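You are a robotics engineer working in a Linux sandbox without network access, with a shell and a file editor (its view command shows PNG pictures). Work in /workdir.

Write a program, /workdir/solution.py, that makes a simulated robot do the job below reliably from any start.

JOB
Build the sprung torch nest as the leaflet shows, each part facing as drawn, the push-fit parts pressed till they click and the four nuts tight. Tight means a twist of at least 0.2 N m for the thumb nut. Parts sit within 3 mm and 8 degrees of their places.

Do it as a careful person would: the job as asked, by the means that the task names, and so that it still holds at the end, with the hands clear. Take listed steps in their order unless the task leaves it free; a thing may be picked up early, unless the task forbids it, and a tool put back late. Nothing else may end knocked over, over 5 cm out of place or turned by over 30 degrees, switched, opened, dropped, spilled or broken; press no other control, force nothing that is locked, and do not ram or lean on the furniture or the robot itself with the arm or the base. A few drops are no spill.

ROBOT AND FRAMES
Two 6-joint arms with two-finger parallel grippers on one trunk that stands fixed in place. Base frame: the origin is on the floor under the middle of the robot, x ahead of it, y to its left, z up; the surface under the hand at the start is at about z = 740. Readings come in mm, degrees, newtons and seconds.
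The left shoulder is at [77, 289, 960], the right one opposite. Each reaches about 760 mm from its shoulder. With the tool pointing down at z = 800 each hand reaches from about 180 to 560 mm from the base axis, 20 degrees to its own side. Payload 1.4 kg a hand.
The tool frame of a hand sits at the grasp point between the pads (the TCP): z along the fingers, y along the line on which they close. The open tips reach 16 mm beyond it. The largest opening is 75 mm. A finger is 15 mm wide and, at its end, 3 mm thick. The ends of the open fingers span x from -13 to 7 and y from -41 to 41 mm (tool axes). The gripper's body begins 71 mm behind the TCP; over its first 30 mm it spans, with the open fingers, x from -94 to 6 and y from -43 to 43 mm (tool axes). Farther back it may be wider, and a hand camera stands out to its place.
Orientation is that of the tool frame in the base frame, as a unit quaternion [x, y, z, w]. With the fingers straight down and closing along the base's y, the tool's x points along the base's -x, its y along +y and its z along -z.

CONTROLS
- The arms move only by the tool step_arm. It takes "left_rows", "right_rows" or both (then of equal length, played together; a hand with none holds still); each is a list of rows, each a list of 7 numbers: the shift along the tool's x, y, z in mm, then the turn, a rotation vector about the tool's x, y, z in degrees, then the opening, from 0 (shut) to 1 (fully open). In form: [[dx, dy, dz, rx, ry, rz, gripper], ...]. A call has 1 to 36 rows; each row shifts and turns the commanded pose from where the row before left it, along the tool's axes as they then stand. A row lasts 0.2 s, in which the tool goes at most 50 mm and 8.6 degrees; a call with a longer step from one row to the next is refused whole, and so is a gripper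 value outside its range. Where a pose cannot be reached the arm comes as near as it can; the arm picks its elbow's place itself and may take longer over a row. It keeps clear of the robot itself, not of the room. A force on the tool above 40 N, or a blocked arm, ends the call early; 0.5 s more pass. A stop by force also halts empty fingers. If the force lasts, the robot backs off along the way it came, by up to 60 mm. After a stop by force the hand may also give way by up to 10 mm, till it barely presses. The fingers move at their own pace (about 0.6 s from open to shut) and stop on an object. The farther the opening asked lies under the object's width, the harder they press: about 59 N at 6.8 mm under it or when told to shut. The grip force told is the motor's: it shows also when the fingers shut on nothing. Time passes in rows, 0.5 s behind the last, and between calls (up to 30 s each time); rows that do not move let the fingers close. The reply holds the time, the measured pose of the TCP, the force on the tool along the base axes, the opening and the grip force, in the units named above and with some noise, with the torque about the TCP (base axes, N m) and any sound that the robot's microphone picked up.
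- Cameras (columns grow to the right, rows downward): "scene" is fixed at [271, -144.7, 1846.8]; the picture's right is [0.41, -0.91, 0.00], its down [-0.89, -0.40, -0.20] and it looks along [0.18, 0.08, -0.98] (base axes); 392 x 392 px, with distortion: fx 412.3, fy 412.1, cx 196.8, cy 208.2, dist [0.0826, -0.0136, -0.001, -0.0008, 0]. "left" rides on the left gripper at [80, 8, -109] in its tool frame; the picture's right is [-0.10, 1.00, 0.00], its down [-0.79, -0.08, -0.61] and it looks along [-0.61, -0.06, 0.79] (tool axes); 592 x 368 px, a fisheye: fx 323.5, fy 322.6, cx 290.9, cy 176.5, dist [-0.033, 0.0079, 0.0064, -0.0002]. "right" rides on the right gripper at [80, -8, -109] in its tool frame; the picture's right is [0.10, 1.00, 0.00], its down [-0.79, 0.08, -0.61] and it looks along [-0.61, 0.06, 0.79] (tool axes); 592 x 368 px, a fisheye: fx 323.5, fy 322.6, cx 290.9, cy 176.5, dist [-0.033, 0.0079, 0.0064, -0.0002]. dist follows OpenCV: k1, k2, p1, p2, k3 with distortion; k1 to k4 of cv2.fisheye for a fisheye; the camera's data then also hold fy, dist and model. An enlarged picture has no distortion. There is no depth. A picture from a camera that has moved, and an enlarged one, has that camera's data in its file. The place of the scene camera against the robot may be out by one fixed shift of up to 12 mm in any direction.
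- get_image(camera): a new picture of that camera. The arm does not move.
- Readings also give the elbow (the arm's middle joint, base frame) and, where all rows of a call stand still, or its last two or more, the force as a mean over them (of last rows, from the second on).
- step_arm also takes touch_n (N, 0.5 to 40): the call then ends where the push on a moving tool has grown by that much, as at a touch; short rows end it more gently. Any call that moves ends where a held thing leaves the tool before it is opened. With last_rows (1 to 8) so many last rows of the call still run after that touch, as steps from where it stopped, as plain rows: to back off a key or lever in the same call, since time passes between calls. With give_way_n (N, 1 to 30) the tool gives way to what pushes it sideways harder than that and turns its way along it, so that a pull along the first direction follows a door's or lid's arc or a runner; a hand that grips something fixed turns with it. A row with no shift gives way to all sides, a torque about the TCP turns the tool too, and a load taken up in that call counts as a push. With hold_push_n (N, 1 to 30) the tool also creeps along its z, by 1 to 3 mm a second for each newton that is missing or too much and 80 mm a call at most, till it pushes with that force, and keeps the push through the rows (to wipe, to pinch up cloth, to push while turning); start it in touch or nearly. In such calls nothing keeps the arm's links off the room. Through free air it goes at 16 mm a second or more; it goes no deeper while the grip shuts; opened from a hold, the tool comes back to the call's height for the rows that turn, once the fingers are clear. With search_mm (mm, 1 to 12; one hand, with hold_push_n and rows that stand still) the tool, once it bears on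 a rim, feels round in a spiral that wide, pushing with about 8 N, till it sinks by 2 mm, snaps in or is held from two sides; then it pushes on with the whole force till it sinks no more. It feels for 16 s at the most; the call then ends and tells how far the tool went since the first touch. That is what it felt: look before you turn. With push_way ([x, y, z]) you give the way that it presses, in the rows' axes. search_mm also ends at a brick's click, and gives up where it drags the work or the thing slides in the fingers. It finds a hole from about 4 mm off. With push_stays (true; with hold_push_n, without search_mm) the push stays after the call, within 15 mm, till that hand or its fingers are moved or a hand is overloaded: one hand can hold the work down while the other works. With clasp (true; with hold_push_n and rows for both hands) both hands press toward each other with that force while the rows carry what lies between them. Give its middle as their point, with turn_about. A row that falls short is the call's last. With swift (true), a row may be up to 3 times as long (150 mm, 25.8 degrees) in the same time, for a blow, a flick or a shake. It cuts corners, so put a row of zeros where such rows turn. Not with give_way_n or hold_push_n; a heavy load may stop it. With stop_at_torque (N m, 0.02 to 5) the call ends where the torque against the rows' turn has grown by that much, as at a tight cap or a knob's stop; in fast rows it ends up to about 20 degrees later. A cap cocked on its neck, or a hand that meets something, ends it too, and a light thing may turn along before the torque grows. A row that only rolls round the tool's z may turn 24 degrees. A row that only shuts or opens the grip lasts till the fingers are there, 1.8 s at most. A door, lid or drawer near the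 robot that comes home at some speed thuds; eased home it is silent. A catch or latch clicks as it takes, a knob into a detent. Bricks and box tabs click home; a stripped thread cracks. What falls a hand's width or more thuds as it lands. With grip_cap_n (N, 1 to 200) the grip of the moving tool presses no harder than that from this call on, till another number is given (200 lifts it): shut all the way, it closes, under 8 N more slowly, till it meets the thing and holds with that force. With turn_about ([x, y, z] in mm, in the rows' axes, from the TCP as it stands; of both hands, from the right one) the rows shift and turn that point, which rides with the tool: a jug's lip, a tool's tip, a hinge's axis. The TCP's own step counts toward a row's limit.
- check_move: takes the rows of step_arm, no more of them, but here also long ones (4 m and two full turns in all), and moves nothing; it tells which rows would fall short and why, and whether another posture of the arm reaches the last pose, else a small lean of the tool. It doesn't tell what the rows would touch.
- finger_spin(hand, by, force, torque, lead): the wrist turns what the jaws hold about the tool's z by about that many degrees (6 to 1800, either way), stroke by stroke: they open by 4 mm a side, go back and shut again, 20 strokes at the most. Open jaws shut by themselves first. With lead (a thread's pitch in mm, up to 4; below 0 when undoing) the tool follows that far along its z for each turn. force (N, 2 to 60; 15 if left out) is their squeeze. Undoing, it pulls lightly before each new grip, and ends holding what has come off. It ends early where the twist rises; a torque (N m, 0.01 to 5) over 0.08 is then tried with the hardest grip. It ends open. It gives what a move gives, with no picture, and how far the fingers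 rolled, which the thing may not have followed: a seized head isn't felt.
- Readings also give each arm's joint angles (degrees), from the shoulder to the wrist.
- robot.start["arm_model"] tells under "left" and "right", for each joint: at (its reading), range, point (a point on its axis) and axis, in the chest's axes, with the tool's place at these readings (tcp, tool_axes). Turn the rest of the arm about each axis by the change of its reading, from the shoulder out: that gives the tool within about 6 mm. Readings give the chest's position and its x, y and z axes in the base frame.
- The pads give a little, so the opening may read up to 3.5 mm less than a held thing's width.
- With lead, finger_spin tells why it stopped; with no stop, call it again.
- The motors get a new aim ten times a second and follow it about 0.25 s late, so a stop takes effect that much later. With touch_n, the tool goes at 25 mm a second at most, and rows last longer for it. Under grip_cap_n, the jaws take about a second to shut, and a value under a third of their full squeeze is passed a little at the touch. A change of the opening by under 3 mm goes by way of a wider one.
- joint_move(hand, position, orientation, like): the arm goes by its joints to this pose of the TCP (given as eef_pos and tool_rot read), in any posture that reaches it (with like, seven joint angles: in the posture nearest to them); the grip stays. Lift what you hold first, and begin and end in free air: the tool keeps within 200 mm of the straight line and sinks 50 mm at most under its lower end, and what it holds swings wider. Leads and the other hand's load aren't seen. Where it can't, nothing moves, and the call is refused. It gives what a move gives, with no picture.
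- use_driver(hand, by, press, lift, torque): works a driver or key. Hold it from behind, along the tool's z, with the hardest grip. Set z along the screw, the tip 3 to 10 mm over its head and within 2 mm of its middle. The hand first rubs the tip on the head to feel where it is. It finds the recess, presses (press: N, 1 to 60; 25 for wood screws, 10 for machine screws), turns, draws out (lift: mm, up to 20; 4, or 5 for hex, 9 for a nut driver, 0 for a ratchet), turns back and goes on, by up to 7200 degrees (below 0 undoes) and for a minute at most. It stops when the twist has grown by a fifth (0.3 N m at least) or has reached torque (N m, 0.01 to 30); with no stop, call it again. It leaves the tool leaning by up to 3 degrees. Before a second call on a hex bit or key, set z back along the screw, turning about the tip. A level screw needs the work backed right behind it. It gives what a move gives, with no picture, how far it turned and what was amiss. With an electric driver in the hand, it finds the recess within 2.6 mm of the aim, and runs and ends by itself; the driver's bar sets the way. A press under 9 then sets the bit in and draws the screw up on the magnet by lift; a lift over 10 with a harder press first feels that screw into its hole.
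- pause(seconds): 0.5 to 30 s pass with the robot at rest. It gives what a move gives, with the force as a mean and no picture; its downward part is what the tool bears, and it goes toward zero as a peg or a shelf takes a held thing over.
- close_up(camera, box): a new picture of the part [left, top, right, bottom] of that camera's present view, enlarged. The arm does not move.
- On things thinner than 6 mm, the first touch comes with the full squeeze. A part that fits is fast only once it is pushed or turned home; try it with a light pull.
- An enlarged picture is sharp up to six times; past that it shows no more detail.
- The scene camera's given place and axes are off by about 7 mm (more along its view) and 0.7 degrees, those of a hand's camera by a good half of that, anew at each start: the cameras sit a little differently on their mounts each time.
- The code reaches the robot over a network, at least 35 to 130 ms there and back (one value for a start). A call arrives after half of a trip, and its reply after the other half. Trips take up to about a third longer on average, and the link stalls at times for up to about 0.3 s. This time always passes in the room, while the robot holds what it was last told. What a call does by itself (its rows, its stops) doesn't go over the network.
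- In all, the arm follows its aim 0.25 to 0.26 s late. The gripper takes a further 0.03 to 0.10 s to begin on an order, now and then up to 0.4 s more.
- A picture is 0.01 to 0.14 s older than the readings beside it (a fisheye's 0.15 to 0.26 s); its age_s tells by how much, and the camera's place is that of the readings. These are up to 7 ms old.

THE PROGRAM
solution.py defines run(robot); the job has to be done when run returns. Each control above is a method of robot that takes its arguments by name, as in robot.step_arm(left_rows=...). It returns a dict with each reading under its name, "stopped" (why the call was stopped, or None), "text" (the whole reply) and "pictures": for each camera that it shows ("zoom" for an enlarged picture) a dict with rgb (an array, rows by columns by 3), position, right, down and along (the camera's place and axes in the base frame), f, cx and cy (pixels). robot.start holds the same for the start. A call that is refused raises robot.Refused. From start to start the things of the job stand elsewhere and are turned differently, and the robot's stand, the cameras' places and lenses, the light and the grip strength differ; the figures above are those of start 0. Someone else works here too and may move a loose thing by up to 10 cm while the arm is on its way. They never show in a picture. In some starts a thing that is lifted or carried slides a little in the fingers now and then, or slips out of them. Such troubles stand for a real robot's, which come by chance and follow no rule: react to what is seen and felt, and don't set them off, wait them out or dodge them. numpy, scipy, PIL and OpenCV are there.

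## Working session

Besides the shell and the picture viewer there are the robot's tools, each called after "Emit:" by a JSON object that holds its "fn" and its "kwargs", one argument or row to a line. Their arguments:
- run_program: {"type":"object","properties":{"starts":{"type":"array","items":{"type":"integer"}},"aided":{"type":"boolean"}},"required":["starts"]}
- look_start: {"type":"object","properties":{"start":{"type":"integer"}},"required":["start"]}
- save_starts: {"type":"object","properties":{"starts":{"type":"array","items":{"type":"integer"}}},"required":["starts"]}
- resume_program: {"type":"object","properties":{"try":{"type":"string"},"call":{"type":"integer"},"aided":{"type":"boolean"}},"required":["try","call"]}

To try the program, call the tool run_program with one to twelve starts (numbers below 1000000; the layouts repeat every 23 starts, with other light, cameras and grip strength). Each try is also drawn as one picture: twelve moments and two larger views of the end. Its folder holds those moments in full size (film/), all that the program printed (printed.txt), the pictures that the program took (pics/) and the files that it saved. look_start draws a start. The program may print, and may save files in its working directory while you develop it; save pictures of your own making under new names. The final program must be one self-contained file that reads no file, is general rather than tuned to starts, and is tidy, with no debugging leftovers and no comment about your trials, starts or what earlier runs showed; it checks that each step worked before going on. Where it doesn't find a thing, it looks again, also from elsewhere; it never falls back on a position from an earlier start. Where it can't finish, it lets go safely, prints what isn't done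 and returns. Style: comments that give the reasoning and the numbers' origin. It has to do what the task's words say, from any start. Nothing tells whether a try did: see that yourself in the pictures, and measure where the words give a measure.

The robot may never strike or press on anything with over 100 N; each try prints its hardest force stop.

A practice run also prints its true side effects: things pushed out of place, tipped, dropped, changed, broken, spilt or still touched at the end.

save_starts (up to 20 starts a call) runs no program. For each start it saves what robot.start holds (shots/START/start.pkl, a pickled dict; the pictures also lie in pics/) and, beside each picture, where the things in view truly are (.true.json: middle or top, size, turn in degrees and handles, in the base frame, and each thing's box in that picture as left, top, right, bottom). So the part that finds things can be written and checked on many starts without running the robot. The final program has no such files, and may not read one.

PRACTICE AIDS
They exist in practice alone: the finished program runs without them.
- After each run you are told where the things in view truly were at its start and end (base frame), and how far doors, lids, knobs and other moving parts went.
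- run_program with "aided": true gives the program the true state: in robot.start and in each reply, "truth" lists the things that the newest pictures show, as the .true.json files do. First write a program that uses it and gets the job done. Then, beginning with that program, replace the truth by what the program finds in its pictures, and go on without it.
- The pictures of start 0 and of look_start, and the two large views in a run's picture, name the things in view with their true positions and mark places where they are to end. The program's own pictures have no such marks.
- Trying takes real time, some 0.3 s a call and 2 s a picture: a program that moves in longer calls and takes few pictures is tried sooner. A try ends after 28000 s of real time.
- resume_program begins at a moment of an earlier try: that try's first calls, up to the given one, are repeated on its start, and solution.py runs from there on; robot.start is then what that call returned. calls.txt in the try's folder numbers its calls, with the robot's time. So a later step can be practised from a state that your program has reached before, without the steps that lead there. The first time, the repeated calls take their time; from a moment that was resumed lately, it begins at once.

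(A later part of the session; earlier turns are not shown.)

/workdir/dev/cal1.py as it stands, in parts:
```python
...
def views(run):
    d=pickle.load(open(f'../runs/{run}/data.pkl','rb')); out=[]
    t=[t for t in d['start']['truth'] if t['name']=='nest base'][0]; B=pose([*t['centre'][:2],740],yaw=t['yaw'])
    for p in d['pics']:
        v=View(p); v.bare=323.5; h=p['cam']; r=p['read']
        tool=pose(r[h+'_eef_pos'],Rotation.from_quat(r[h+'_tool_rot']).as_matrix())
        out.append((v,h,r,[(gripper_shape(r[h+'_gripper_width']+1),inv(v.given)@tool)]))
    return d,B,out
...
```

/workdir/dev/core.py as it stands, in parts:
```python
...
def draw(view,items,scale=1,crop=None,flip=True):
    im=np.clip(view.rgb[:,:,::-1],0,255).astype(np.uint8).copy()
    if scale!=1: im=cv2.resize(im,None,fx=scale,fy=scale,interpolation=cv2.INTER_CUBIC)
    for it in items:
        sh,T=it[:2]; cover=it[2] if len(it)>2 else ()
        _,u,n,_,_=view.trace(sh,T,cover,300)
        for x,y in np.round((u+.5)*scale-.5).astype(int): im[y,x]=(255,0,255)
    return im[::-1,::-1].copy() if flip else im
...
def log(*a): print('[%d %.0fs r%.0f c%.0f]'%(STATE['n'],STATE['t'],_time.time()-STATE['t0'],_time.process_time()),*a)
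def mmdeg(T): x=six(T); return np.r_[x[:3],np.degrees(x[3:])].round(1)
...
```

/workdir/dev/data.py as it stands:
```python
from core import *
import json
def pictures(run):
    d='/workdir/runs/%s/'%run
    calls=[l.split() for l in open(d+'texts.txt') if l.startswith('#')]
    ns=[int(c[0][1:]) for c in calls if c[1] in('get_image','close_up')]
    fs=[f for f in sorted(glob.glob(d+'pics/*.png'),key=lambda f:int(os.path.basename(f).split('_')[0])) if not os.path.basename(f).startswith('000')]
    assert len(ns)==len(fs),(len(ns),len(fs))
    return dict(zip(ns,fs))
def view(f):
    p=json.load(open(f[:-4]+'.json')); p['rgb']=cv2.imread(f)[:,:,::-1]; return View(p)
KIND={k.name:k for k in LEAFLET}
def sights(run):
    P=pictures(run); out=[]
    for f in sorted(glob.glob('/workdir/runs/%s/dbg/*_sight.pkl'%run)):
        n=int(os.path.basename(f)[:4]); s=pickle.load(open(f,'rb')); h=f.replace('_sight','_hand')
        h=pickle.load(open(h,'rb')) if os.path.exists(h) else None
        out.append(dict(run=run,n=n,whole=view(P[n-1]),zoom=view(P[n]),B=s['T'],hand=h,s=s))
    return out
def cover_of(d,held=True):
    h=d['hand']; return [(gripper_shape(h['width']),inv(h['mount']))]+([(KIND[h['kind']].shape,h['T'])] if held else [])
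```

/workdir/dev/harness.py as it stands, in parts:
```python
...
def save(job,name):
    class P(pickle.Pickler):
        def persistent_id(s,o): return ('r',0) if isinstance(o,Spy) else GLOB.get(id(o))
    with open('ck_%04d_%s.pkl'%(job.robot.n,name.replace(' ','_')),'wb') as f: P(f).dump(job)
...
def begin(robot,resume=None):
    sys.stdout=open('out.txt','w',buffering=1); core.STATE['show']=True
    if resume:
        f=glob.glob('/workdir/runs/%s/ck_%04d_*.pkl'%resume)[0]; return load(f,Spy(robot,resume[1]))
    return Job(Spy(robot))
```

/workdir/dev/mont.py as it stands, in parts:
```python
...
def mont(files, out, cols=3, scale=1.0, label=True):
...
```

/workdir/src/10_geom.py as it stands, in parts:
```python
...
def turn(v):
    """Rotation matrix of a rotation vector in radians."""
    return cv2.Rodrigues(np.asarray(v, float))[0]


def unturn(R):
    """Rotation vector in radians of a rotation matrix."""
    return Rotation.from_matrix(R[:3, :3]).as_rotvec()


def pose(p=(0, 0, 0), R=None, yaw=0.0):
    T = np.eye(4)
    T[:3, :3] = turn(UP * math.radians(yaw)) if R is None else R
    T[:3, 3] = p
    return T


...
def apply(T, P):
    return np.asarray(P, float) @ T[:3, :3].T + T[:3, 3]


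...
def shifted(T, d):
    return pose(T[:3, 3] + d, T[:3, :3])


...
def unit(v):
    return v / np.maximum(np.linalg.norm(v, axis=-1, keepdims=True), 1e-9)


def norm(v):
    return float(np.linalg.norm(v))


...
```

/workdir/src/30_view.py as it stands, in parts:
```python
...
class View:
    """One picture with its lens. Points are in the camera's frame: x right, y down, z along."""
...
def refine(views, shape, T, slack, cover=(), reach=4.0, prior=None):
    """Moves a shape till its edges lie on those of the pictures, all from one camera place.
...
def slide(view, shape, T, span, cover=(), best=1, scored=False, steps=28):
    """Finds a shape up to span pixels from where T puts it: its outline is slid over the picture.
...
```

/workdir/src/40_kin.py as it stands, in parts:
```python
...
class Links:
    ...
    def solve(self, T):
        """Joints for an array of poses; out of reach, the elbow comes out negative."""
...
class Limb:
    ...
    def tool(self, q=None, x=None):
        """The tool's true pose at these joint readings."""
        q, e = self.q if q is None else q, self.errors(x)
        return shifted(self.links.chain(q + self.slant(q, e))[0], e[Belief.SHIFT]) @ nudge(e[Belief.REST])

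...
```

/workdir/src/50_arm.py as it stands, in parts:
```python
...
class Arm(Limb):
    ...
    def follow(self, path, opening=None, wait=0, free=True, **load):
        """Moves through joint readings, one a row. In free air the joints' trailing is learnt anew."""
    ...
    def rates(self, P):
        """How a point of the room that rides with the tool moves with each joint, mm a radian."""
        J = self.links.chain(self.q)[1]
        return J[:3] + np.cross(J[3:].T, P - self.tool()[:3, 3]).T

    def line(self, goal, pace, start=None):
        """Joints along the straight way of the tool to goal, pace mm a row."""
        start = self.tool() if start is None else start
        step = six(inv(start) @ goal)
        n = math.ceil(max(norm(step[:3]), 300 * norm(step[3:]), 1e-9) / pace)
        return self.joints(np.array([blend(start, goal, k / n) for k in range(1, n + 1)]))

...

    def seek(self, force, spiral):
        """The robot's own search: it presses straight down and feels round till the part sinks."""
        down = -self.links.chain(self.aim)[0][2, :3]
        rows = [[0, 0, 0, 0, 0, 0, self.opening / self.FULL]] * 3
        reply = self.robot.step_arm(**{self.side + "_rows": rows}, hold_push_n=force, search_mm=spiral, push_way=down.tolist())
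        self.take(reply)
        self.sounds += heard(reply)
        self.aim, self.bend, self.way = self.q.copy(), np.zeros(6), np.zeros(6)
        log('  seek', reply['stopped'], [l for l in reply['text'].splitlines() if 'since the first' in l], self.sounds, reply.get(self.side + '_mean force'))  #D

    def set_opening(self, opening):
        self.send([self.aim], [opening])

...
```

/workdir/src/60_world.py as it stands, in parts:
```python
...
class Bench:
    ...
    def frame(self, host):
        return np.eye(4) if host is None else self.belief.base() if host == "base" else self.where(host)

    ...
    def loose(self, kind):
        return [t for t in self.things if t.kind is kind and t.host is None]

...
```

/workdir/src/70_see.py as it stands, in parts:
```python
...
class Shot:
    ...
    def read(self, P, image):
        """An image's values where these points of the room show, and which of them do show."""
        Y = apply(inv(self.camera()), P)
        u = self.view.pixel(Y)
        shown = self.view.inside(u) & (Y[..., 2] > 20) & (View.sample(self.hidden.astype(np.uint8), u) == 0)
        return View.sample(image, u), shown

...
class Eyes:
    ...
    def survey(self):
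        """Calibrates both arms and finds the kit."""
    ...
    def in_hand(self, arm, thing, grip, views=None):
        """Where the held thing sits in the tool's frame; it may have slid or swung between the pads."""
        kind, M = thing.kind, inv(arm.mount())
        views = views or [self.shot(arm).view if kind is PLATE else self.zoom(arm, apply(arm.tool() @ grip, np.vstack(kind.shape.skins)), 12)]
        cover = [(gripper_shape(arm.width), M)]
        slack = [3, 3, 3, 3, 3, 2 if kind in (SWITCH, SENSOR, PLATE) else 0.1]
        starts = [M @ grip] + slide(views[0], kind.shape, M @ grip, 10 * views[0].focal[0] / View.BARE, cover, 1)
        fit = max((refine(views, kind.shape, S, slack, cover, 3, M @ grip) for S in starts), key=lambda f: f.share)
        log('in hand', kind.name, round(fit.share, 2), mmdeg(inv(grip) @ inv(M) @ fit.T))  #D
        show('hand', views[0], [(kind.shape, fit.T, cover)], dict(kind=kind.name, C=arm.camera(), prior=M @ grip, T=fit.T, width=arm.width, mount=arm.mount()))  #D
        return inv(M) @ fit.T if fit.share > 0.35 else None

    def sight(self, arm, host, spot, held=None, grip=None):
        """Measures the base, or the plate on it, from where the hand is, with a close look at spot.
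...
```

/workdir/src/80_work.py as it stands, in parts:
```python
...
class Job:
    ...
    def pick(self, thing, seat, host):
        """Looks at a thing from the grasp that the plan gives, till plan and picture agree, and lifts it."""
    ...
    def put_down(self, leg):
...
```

View /workdir/v/a.png

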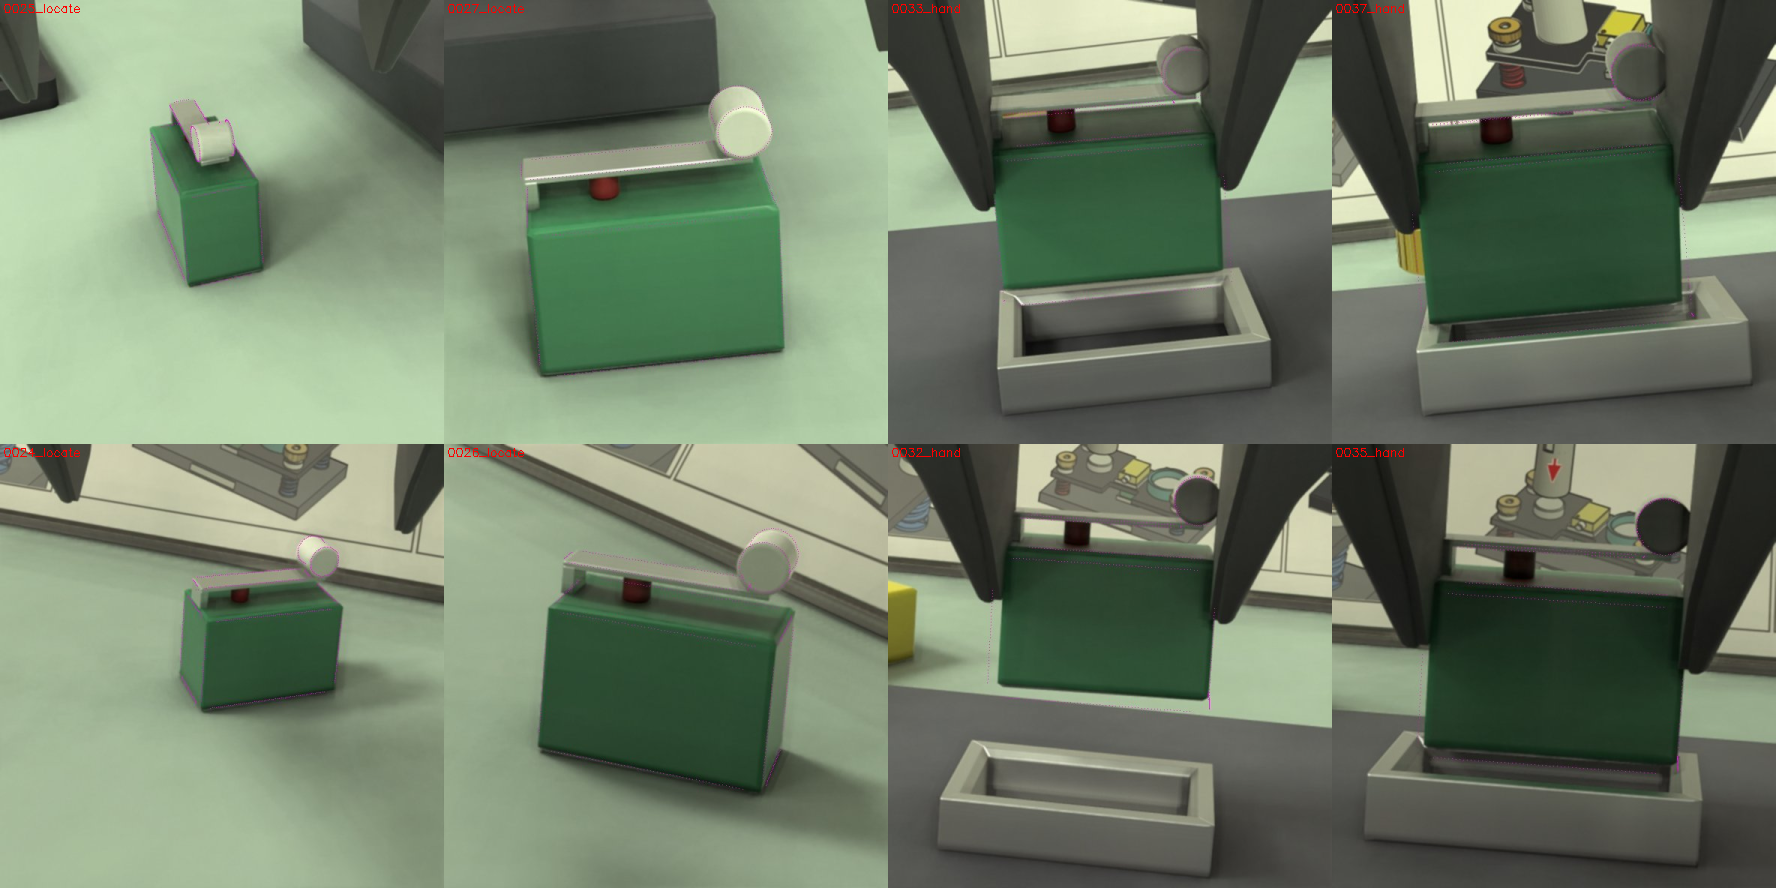

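```bash
cd /workdir/dev; cat > t11.py <<'E'
from data import *
import time
ims=[]
for run,ns in (('024_start11',(33,37,40)),('024_start5',(32,35,38)),('024_start1',(45,54)),('024_start0',(46,49))):
  for d in sights(run):
    if d['n'] not in ns: continue
    h=d['hand']; k=KIND[h['kind']]; M=inv(h['mount']); cov=cover_of(d,False)
    if d['n']==ns[0]: grip=inv(M)@h['prior']
    out=[]; t0=time.time()
    for a in range(-30,31,10):
        G=pose(PINCH)@pose(R=turn([0,math.radians(a),0]))@pose(-PINCH)@grip
        for S in slide(d['zoom'],k.shape,M@G,10*d['zoom'].focal[0]/View.BARE,cov,1,steps=14):
            f=refine([d['zoom']],k.shape,S,[4,4,4,6,6,2],cov,3,M@G); out.append((f.share,a,f))
    out.sort(key=lambda o:-o[0]); f=out[0][2]
    print(run,d['n'],'%.1fs'%(time.time()-t0),[(round(s,2),a,mmdeg(inv(grip)@inv(M)@f.T)[3:5]) for s,a,f in out[:3]],mmdeg(inv(grip)@inv(M)@f.T),mmdeg(inv(d['B'])@f.T))
    ims.append(draw(d['zoom'],[(k.shape,f.T,cov)]))
mont(ims[:8],'../v/a.png',4,0.75)
E
python3 t11.py
```

```text
024_start11 33 0.5s [(0.78, 20, array([-20. ,   0.4])), (0.74, 0, array([ 3.7, -0.8])), (0.71, 30, array([-27.1,  -1.2]))] [ -0.2  -5.4  -0.3 -20.    0.4   2.3] [ -1.8  -9.   33.2 -20.4   0.8   2.2]
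024_start11 37 0.6s [(0.76, 10, array([-16.9,  -0.8])), (0.72, 20, array([-25.5,   0.5])), (0.64, 0, array([ 2.6, -1.2]))] [ -0.6  -7.8   1.  -16.9  -0.8  -4.7] [-2.7 -7.2 25.2 -5.1 -0.  -3.5]
024_start11 40 0.6s [(0.69, 30, array([-26.9,  -0.8])), (0.67, 0, array([-1.4,  0.4])), (0.66, 20, array([-20.1,  -0.5]))] [  0.2  -6.1   0.  -26.9  -0.8   0.3] [ -0.1  -2.1  27.7 -10.7  -0.3   4.6]
024_start5 32 0.5s [(0.65, 10, array([-9.8, -0.9])), (0.61, 20, array([-20.1,  -1.4])), (0.59, -30, array([22.9, -2. ]))] [-0.1  0.9  1.2 -9.8 -0.9  1.2] [  1.4   0.5  37.5 -10.3  -0.7   1.6]
024_start5 35 0.5s [(0.63, 20, array([-19.1,  -1.2])), (0.62, 10, array([-10.1,  -0.9])), (0.6, -20, array([20.6, -1.4]))] [ -0.1  -2.    1.1 -19.1  -1.2   0.2] [  0.7  -2.3  25.8 -14.9  -0.1   0.9]
024_start5 38 0.5s [(0.63, 10, array([-11.1,  -1. ])), (0.6, 20, array([-24.5,  -1.1])), (0.54, 0, array([-5.4, -1.5]))] [ -0.2   7.1   0.  -11.1  -1.    0.2] [-4.  22.2 18.8  0.3  0.5 -0.5]
024_start1 45 0.5s [(0.77, 0, array([0.3, 0.8])), (0.58, 30, array([-29.7,   0.8])), (0.53, -10, array([ 5.8, -0.1]))] [-0.8  0.1  1.6  0.3  0.8  0.5] [ 1.4 -3.2 34.6  0.2  1.1  0.6]
024_start1 54 0.5s [(0.7, 0, array([ 1.9, -0.1])), (0.55, 30, array([-29.2,   0.7])), (0.54, -30, array([23.4, -0.7]))] [-0.3 -1.3  2.8  1.9 -0.1  0. ] [-1.9 -0.8 30.4  0.3 -0.1  0.1]
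024_start0 46 0.5s [(0.79, 0, array([ 0.2, -0.4])), (0.77, -10, array([-0.1,  0.5])), (0.76, 10, array([0.1, 4.2]))] [ 2.8  0.3 -0.1  0.2 -0.4  0.5] [ 4.6 -2.6 37.5  0.2 -0.2  0.3]
024_start0 49 0.5s [(0.8, 0, array([-0.2, -1.4])), (0.72, -20, array([ 0.3, -3.2])), (0.59, -10, array([ 0.1, -6.9]))] [ 1.9  0.1  0.3 -0.2 -1.4  0.4] [-0.4 -1.3 26.9 -0.6 -3.8 -0.6]
```

View /workdir/v/a.png

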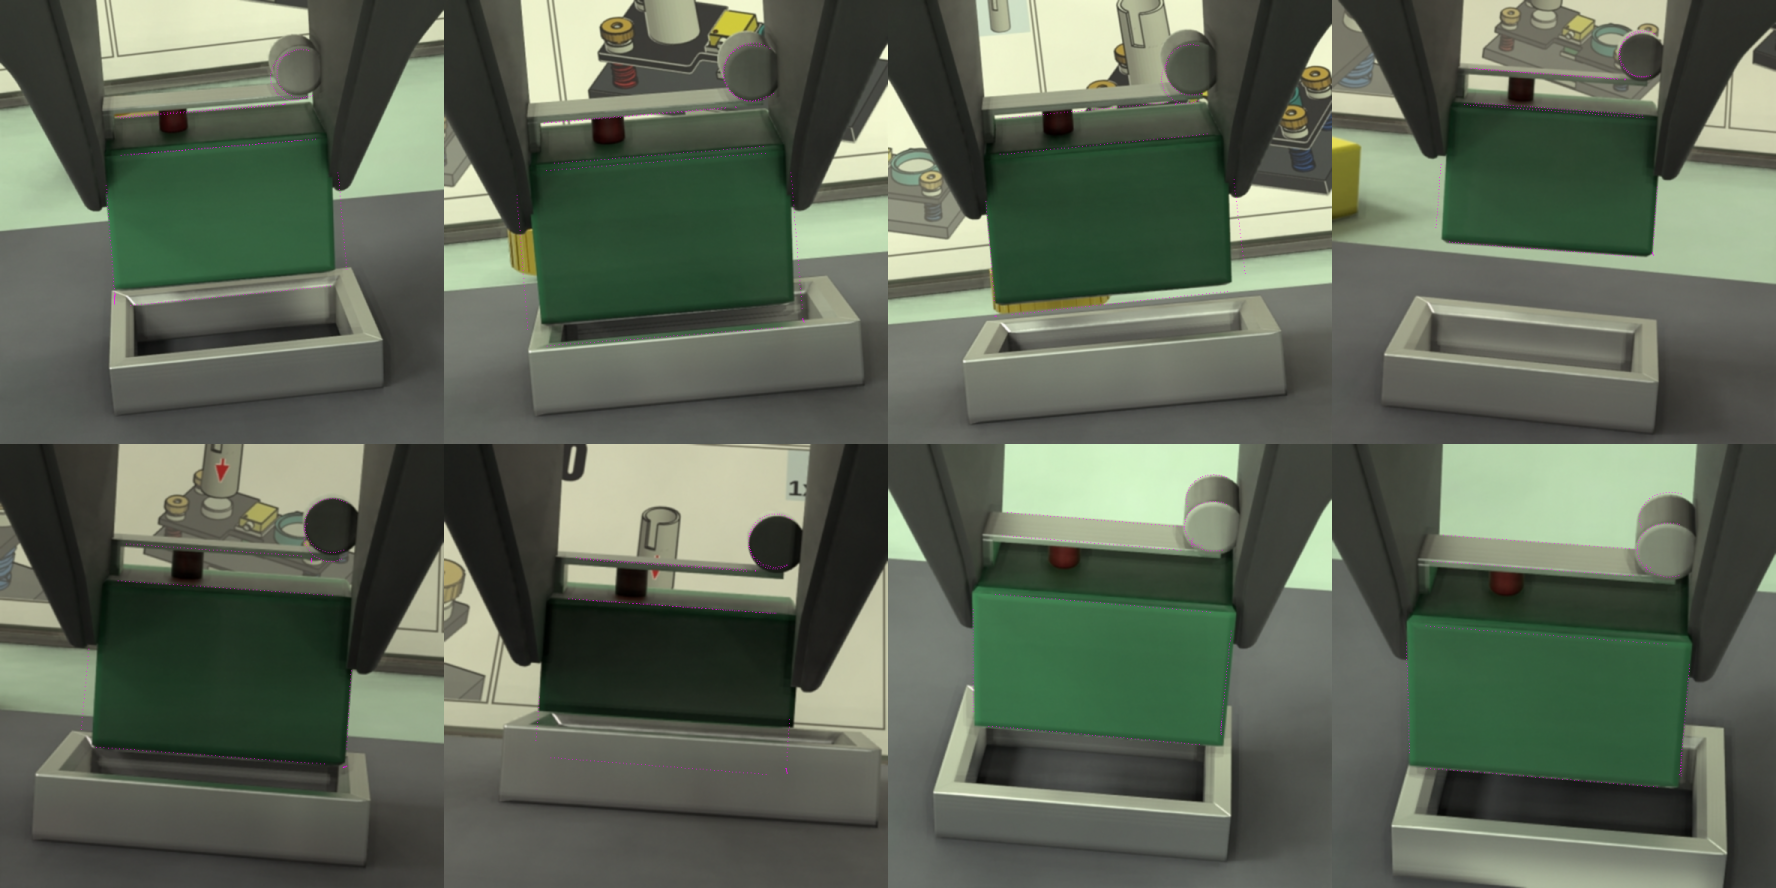

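```bash
cd /workdir/dev; cat > t11.py <<'E'
from data import *
import time
ims=[]
for run,ns in (('024_start11',(33,37,40)),('024_start5',(32,35)),('024_start1',(45,48,54,57)),('024_start0',(46,49,58,67))):
  for d in sights(run):
    if d['n'] not in ns: continue
    h=d['hand']; k=KIND[h['kind']]; M=inv(h['mount']); cov=cover_of(d,False)
    if d['n']==ns[0]: grip=inv(M)@h['prior']
    out=[]; t0=time.time()
    for S in [M@grip]+slide(d['zoom'],k.shape,M@grip,7*d['zoom'].focal[0]/View.BARE,cov,2,steps=14):
        f=refine([d['zoom']],k.shape,S,[3,3,3,.5,.5,.5],cov,3,M@grip); out.append(f)
    f=max(out,key=lambda f:f.share)
    print(run,d['n'],[round(f.share,2) for f in out],mmdeg(inv(grip)@inv(M)@f.T),mmdeg(inv(d['B'])@f.T))
    ims.append(draw(d['zoom'],[(k.shape,f.T,cov)],1.5))
mont([ims[i] for i in (0,1,3,4,7,11)],'../v/a.png',3,0.6)
E
python3 t11.py
```

```text
024_start11 33 [0.29, 0.67, 0.58] [-0.3  2.4  0.3 -0.7  0.3 -0. ] [-1.9 -1.2 33.7 -1.1  0.6 -0.2]
024_start11 37 [0.39, 0.67, 0.46] [-0.3  2.9  0.2 -0.1  0.2 -0.1] [-2.6  3.5 26.7 11.7  0.6  1.2]
024_start11 40 [0.39, 0.64, 0.4] [-0.3  2.5  0.3 -0.3  0.1  0. ] [-1.1  6.  30.3 15.9  1.7  4.2]
024_start5 32 [0.47, 0.49, 0.64] [ 0.1  4.2  1.2 -0.6 -0.9  0.2] [ 1.5  3.8 37.5 -1.1 -0.7  0.7]
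024_start5 35 [0.51, 0.51, 0.4] [-0.3 -5.8  1.5  0.5 -0.8  0. ] [ 0.5 -6.1 25.9  4.6  0.4  0.5]
024_start1 45 [0.56, 0.77, 0.5] [-0.7  0.1  1.6  0.2  0.5  0. ] [ 1.5 -3.2 34.5  0.1  0.8  0.2]
024_start1 48 [0.58, 0.71, 0.48] [-0.7  0.   1.6  0.2  0.5 -0.1] [ 2.4  0.1 30.8 -0.2  0.1 -0.9]
024_start1 54 [0.51, 0.68, 0.36] [-0.6 -0.2  1.7  0.1  0.5 -0.1] [-2.3  0.4 29.2 -1.5  0.5 -0.1]
024_start1 57 [0.49, 0.66, 0.38] [-0.7  0.7  1.5  0.5  0.3  0.2] [-0.4  0.4 18.1 -1.9 -0.3  0.5]
024_start0 46 [0.77, 0.77, 0.75] [ 3.3  0.3 -0.6  0.1  0.   0.3] [ 5.  -2.5 37.   0.1  0.1  0.1]
024_start0 49 [0.88, 0.88, 0.63] [ 1.8  0.1 -0.5 -0.4  0.4  0.3] [-0.4 -1.3 26.1 -0.7 -2.  -0.7]
024_start0 58 [0.77, 0.81, 0.47] [2.1 0.3 0.3 0.3 0.3 0.5] [ 3.4  0.2 26.4  0.3 -3.7 -0. ]
024_start0 67 [0.77, 0.81, 0.47] [2.1 0.3 0.4 0.2 0.2 0.5] [ 2.4  0.2 26.3  1.6 -3.9  0.9]
```

View /workdir/v/a.png

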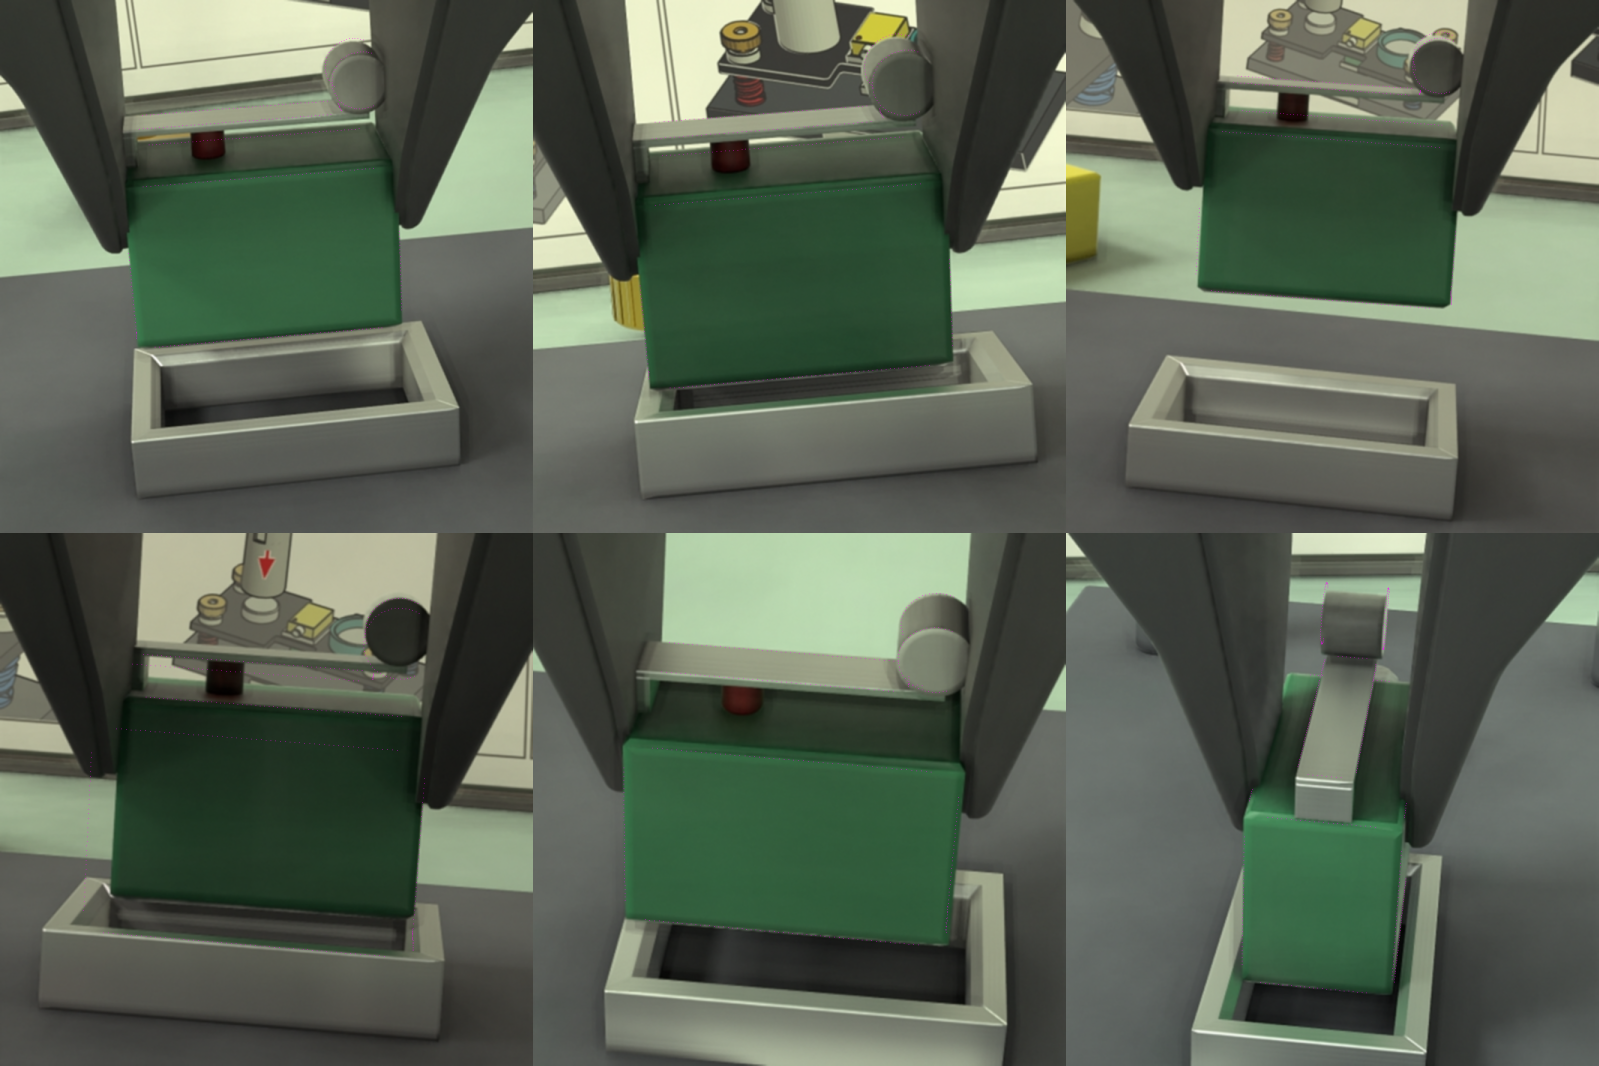

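```bash
cd /workdir; python3 - <<'E'
p='src/70_see.py'; s=open(p).read()
a=s.index("        slack = [3, 3, 3, 3, 3, 2 if kind in"); b=s.index("        log('in hand'")
s=s[:a]+'''        starts, zoom = [M @ grip], views[0].focal[0] / View.BARE
        for scale in (0.97, 1, 1.03):
            starts += slide(views[0], kind.shape, pose(scale * starts[0][:3, 3], starts[0][:3, :3]), 9 * zoom, cover, 2, steps=14)
        # The part stood upright when it was grasped, which tells its turn better than a grazing view does.
        slack = [3, 3, 3, 1, 1, 1] if kind is PLATE else [3, 3, 3, 0.5, 0.5, 0.5]
        fits = [refine(views, kind.shape, S, slack, cover, 2, starts[0]) for S in starts]
        fit = max(fits, key=lambda f: f.share - 0.012 * norm((f.T - starts[0])[:3, 3]))
'''+s[b:]
open(p,'w').write(s)
p='src/50_arm.py'; s=open(p).read()
a=s.index("    def seek("); b=s.index("    def set_opening")
s=s[:a]+s[b:]
open(p,'w').write(s)
E
cat > solution.py <<'E'
import sys; sys.path.insert(0,'/workdir/dev')
from harness import *
def trials(job,kind,seat,N):
    host='base'; target=(job.bench.frame(host)@seat)[:3,3]
    thing=min(job.bench.loose(kind),key=lambda t:norm(t.T[:3,3]-target))
    while True:
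        leg=job.pick(thing,seat,host)
        if leg.last: break
        job.put_down(leg)
    arm=leg.arm; spot = apply(seat, [(0, 0, kind.depth), (0, 0, max(0, kind.depth - 20))])
    def tool_at(height): return job.bench.frame(host) @ shifted(leg.end, UP * height) @ inv(job.grip)
    def offset(): return inv(leg.end) @ inv(job.bench.frame(host)) @ arm.tool() @ job.grip
    def look(): job.grip = job.eyes.sight(arm, host, spot, thing, job.grip)
    mouth=lambda:(tool_at(kind.depth)@job.grip)[:3,3]
    part=lambda:(arm.tool()@job.grip)[:3,3]
    out=unit((mouth()-arm.links.foot)*[1,1,0]); side=np.cross(UP,out); F=np.array([out,side,UP])
    def rel(): return (F@(part()-mouth())).round(1)
    def turns(d):
        q=np.zeros(6); q[[1,3,4]]=np.linalg.solve(arm.rates(part())[:,[1,3,4]],d); return q
    job.go(arm,tool_at(kind.depth+13),wait=2)
    for trial in range(N):
        for k in range(4):
            if k or not trial: look()
            r=rel()
            if (k or not trial) and norm(r[:2]-[0.38*r[2],0])<3.5 and 2.5<r[2]<9 and norm(unturn(offset()))<0.05: break
            if k==0 and trial: arm.follow(arm.line(shifted(arm.tool(),UP*(9-r[2])),3))
            arm.follow(arm.line(shifted(tool_at(kind.depth+5),2*out),1.5),wait=2)
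        delta=(0.5,1.5)[trial%2]
        dq=turns(mouth()-delta*out-part()); wrist=dq*[0,0,0,1,1,0]; down=np.eye(6)[1]*(dq[1]-5/arm.rates(part())[2,1])
        n=int(abs(down[1]*arm.rates(part())[2,1])/1.5)+1; q0=arm.q.copy()
        path=[q0+wrist*k/3 for k in (1,2,3,3)]+[q0+wrist+down*k/n for k in range(1,n+1)]
        arm.follow(path,wait=2,free=False); rd=rel(); look(); r1=rel(); msg='T %s k%d d%.1f from %s wrist %s -> read %s seen %s'%(kind.name,k,delta,r,np.degrees(wrist[3:5]),rd,r1)
        for again in range(2):
            r1=rel()
            if r1[2]<-1.5: break
            d=unit(-r1*[1,1,0]@F); L=norm(r1[:2])+4; across=np.cross(UP,d); q0=arm.q.copy(); held=arm.aim-arm.q-arm.trail[:6]-arm.way*arm.trail[6:]
            path=[q0+turns(d*L*min(1,k/24)+across*3*math.sin(k*math.pi/4)*(k<=24)-UP*(4+k/28)) for k in range(1,29)]
            arm.follow(path,wait=1,free=False); look(); msg+=' slide %s'%rel()
        log(msg, 'IN' if rel()[2]<-1.5 else 'OUT', arm.sounds, np.degrees(arm.trail[[7,9,10]]))
    arm.follow(arm.line(shifted(arm.tool(),UP*25),5))
    leg.end=job.bench.frame(None)@thing.T; job.put_down(leg); 
def run(robot):
    job=begin(robot)
    try:
        job.eyes.survey(); save(job,'survey')
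        trials(job,BUFFER,BUFFER.seats[0],8); trials(job,BLUE,BLUE.seats[1],6); trials(job,SWITCH,SWITCH.seats[0],6)
    except Exception: traceback.print_exc(file=sys.stdout)
E
cd dev; python3 -c "import core"
```

```text
(no output)
```

Emit:
{"fn": "run_program", "kwargs": {
  "starts": [0,5,11]
}}

```text
start 0: the program ran to its end; ended at 587 s after 329 calls; force stops 0; side effects: none; picture: runs/025_start0/film.png
truly, at the start (base frame, mm): nest base middle [568.0, -118.0, 779.0], turned -15.0 degrees; die spring middle [494.0, 36.0, 755.0], turned 37.0 degrees; die spring middle [428.0, 33.0, 755.0], turned 30.0 degrees; die spring middle [441.0, 253.0, 755.0], turned -19.0 degrees; die spring middle [423.0, 174.0, 755.0], turned -50.0 degrees; nest plate middle [652.0, 125.0, 751.0], turned 83.0 degrees; guide bush middle [513.0, 157.0, 748.0], turned 137.0 degrees; guide bush middle [323.0, -301.0, 748.0], turned 117.0 degrees; guide bush middle [358.0, -47.0, 748.0], turned -50.0 degrees; guide bush middle [769.0, -387.0, 748.0], turned 160.0 degrees; limit switch middle [364.0, -171.0, 755.0], turned 149.0 degrees; stop buffer middle [352.0, 53.0, 753.0], turned -92.0 degrees; stop buffer middle [562.0, 9.0, 753.0], turned -65.0 degrees; thumb nut middle [476.0, -345.0, 747.0], turned 3.0 degrees; thumb nut middle [689.0, -297.0, 747.0], turned -32.0 degrees; thumb nut middle [498.0, -293.0, 747.0], turned 167.0 degrees
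truly, at the end (base frame, mm): nest base middle [568.0, -118.0, 779.0], turned -15.0 degrees; die spring middle [494.0, 36.0, 755.0], turned 37.0 degrees; die spring middle [429.0, 32.0, 755.0], turned 29.0 degrees; die spring middle [441.0, 253.0, 755.0], turned -19.0 degrees; die spring middle [423.0, 174.0, 755.0], turned -50.0 degrees; nest plate middle [652.0, 125.0, 751.0], turned 83.0 degrees; guide bush middle [513.0, 157.0, 748.0], turned 137.0 degrees; guide bush middle [323.0, -301.0, 748.0], turned 117.0 degrees; guide bush middle [358.0, -47.0, 748.0], turned -50.0 degrees; guide bush middle [769.0, -387.0, 748.0], turned 160.0 degrees; limit switch middle [369.0, -158.0, 755.0], turned 59.0 degrees; stop buffer middle [352.0, 53.0, 753.0], turned -92.0 degrees; stop buffer middle [560.0, 3.0, 753.0], turned -68.0 degrees; thumb nut middle [476.0, -345.0, 747.0], turned 3.0 degrees; thumb nut middle [689.0, -297.0, 747.0], turned -32.0 degrees; thumb nut middle [498.0, -293.0, 747.0], turned 167.0 degrees

start 5: the program ran to its end; ended at 523 s after 298 calls; force stops 0; side effects: none; picture: runs/025_start5/film.png
truly, at the start (base frame, mm): nest base middle [532.0, -78.0, 779.0], turned -90.0 degrees; die spring middle [338.0, -10.0, 755.0], turned 102.0 degrees; die spring middle [533.0, 212.0, 755.0], turned -20.0 degrees; die spring middle [403.0, -183.0, 755.0], turned 40.0 degrees; die spring middle [293.0, 9.0, 755.0], turned 136.0 degrees; nest plate middle [639.0, 202.0, 751.0], turned 71.0 degrees; guide bush middle [423.0, -12.0, 748.0], turned 15.0 degrees; guide bush middle [588.0, -315.0, 748.0], turned 91.0 degrees; guide bush middle [499.0, -271.0, 748.0], turned -134.0 degrees; guide bush middle [682.0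, -279.0, 748.0], turned 123.0 degrees; limit switch middle [690.0, -97.0, 755.0], turned -53.0 degrees; stop buffer middle [401.0, 49.0, 753.0], turned -160.0 degrees; stop buffer middle [465.0, 144.0, 753.0], turned -125.0 degrees; thumb nut middle [465.0, -346.0, 747.0], turned -161.0 degrees; thumb nut middle [371.0, -331.0, 747.0], turned 81.0 degrees; thumb nut middle [317.0, -242.0, 747.0], turned -136.0 degrees
truly, at the end (base frame, mm): nest base middle [532.0, -78.0, 779.0], turned -90.0 degrees; die spring middle [338.0, -10.0, 755.0], turned 102.0 degrees; die spring middle [533.0, 212.0, 755.0], turned -20.0 degrees; die spring middle [403.0, -183.0, 755.0], turned 40.0 degrees; die spring middle [290.0, 6.0, 755.0], turned 136.0 degrees; nest plate middle [639.0, 202.0, 751.0], turned 71.0 degrees; guide bush middle [423.0, -12.0, 748.0], turned 15.0 degrees; guide bush middle [588.0, -315.0, 748.0], turned 91.0 degrees; guide bush middle [499.0, -271.0, 748.0], turned -134.0 degrees; guide bush middle [682.0, -279.0, 748.0], turned 123.0 degrees; limit switch middle [684.0, -100.0, 755.0], turned -53.0 degrees; stop buffer middle [398.0, 48.0, 753.0], turned -158.0 degrees; stop buffer middle [465.0, 144.0, 753.0], turned -125.0 degrees; thumb nut middle [465.0, -346.0, 747.0], turned -161.0 degrees; thumb nut middle [371.0, -331.0, 747.0], turned 81.0 degrees; thumb nut middle [317.0, -242.0, 747.0], turned -136.0 degrees

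start 11: the program ran to its end; ended at 54 s after 25 calls; force stops 0; side effects: none; picture: runs/025_start11/film.png
truly, at the start (base frame, mm): nest base middle [551.0, -52.0, 779.0], turned -97.0 degrees; die spring middle [444.0, -208.0, 755.0], turned -159.0 degrees; die spring middle [590.0, 309.0, 755.0], turned 91.0 degrees; die spring middle [549.0, -228.0, 755.0], turned 26.0 degrees; die spring middle [412.0, 228.0, 755.0], turned 14.0 degrees; nest plate middle [668.0, 224.0, 751.0], turned -93.0 degrees; guide bush middle [416.0, -71.0, 748.0], turned -18.0 degrees; guide bush middle [614.0, -200.0, 748.0], turned 60.0 degrees; guide bush middle [420.0, -255.0, 748.0], turned -14.0 degrees; guide bush middle [596.0, -273.0, 748.0], turned 48.0 degrees; limit switch middle [538.0, 118.0, 755.0], turned 171.0 degrees; stop buffer middle [433.0, 58.0, 753.0], turned -160.0 degrees; stop buffer middle [322.0, -10.0, 753.0], turned -25.0 degrees; thumb nut middle [319.0, -251.0, 747.0], turned 79.0 degrees; thumb nut middle [368.0, -267.0, 747.0], turned -142.0 degrees; thumb nut middle [677.0, -49.0, 747.0], turned 143.0 degrees
truly, at the end (base frame, mm): nest base middle [551.0, -52.0, 779.0], turned -97.0 degrees; die spring middle [444.0, -208.0, 755.0], turned -159.0 degrees; die spring middle [590.0, 309.0, 755.0], turned 91.0 degrees; die spring middle [549.0, -228.0, 755.0], turned 26.0 degrees; die spring middle [412.0, 228.0, 755.0], turned 14.0 degrees; nest plate middle [668.0, 224.0, 751.0], turned -93.0 degrees; guide bush middle [416.0, -71.0, 748.0], turned -18.0 degrees; guide bush middle [614.0, -200.0, 748.0], turned 60.0 degrees; guide bush middle [420.0, -255.0, 748.0], turned -14.0 degrees; guide bush middle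 [596.0, -273.0, 748.0], turned 48.0 degrees; limit switch middle [538.0, 118.0, 755.0], turned 171.0 degrees; stop buffer middle [386.0, 142.0, 753.0], turned -154.0 degrees; stop buffer middle [322.0, -10.0, 753.0], turned -25.0 degrees; thumb nut middle [319.0, -251.0, 747.0], turned 79.0 degrees; thumb nut middle [368.0, -267.0, 747.0], turned -142.0 degrees; thumb nut middle [677.0, -49.0, 747.0], turned 143.0 degrees
```

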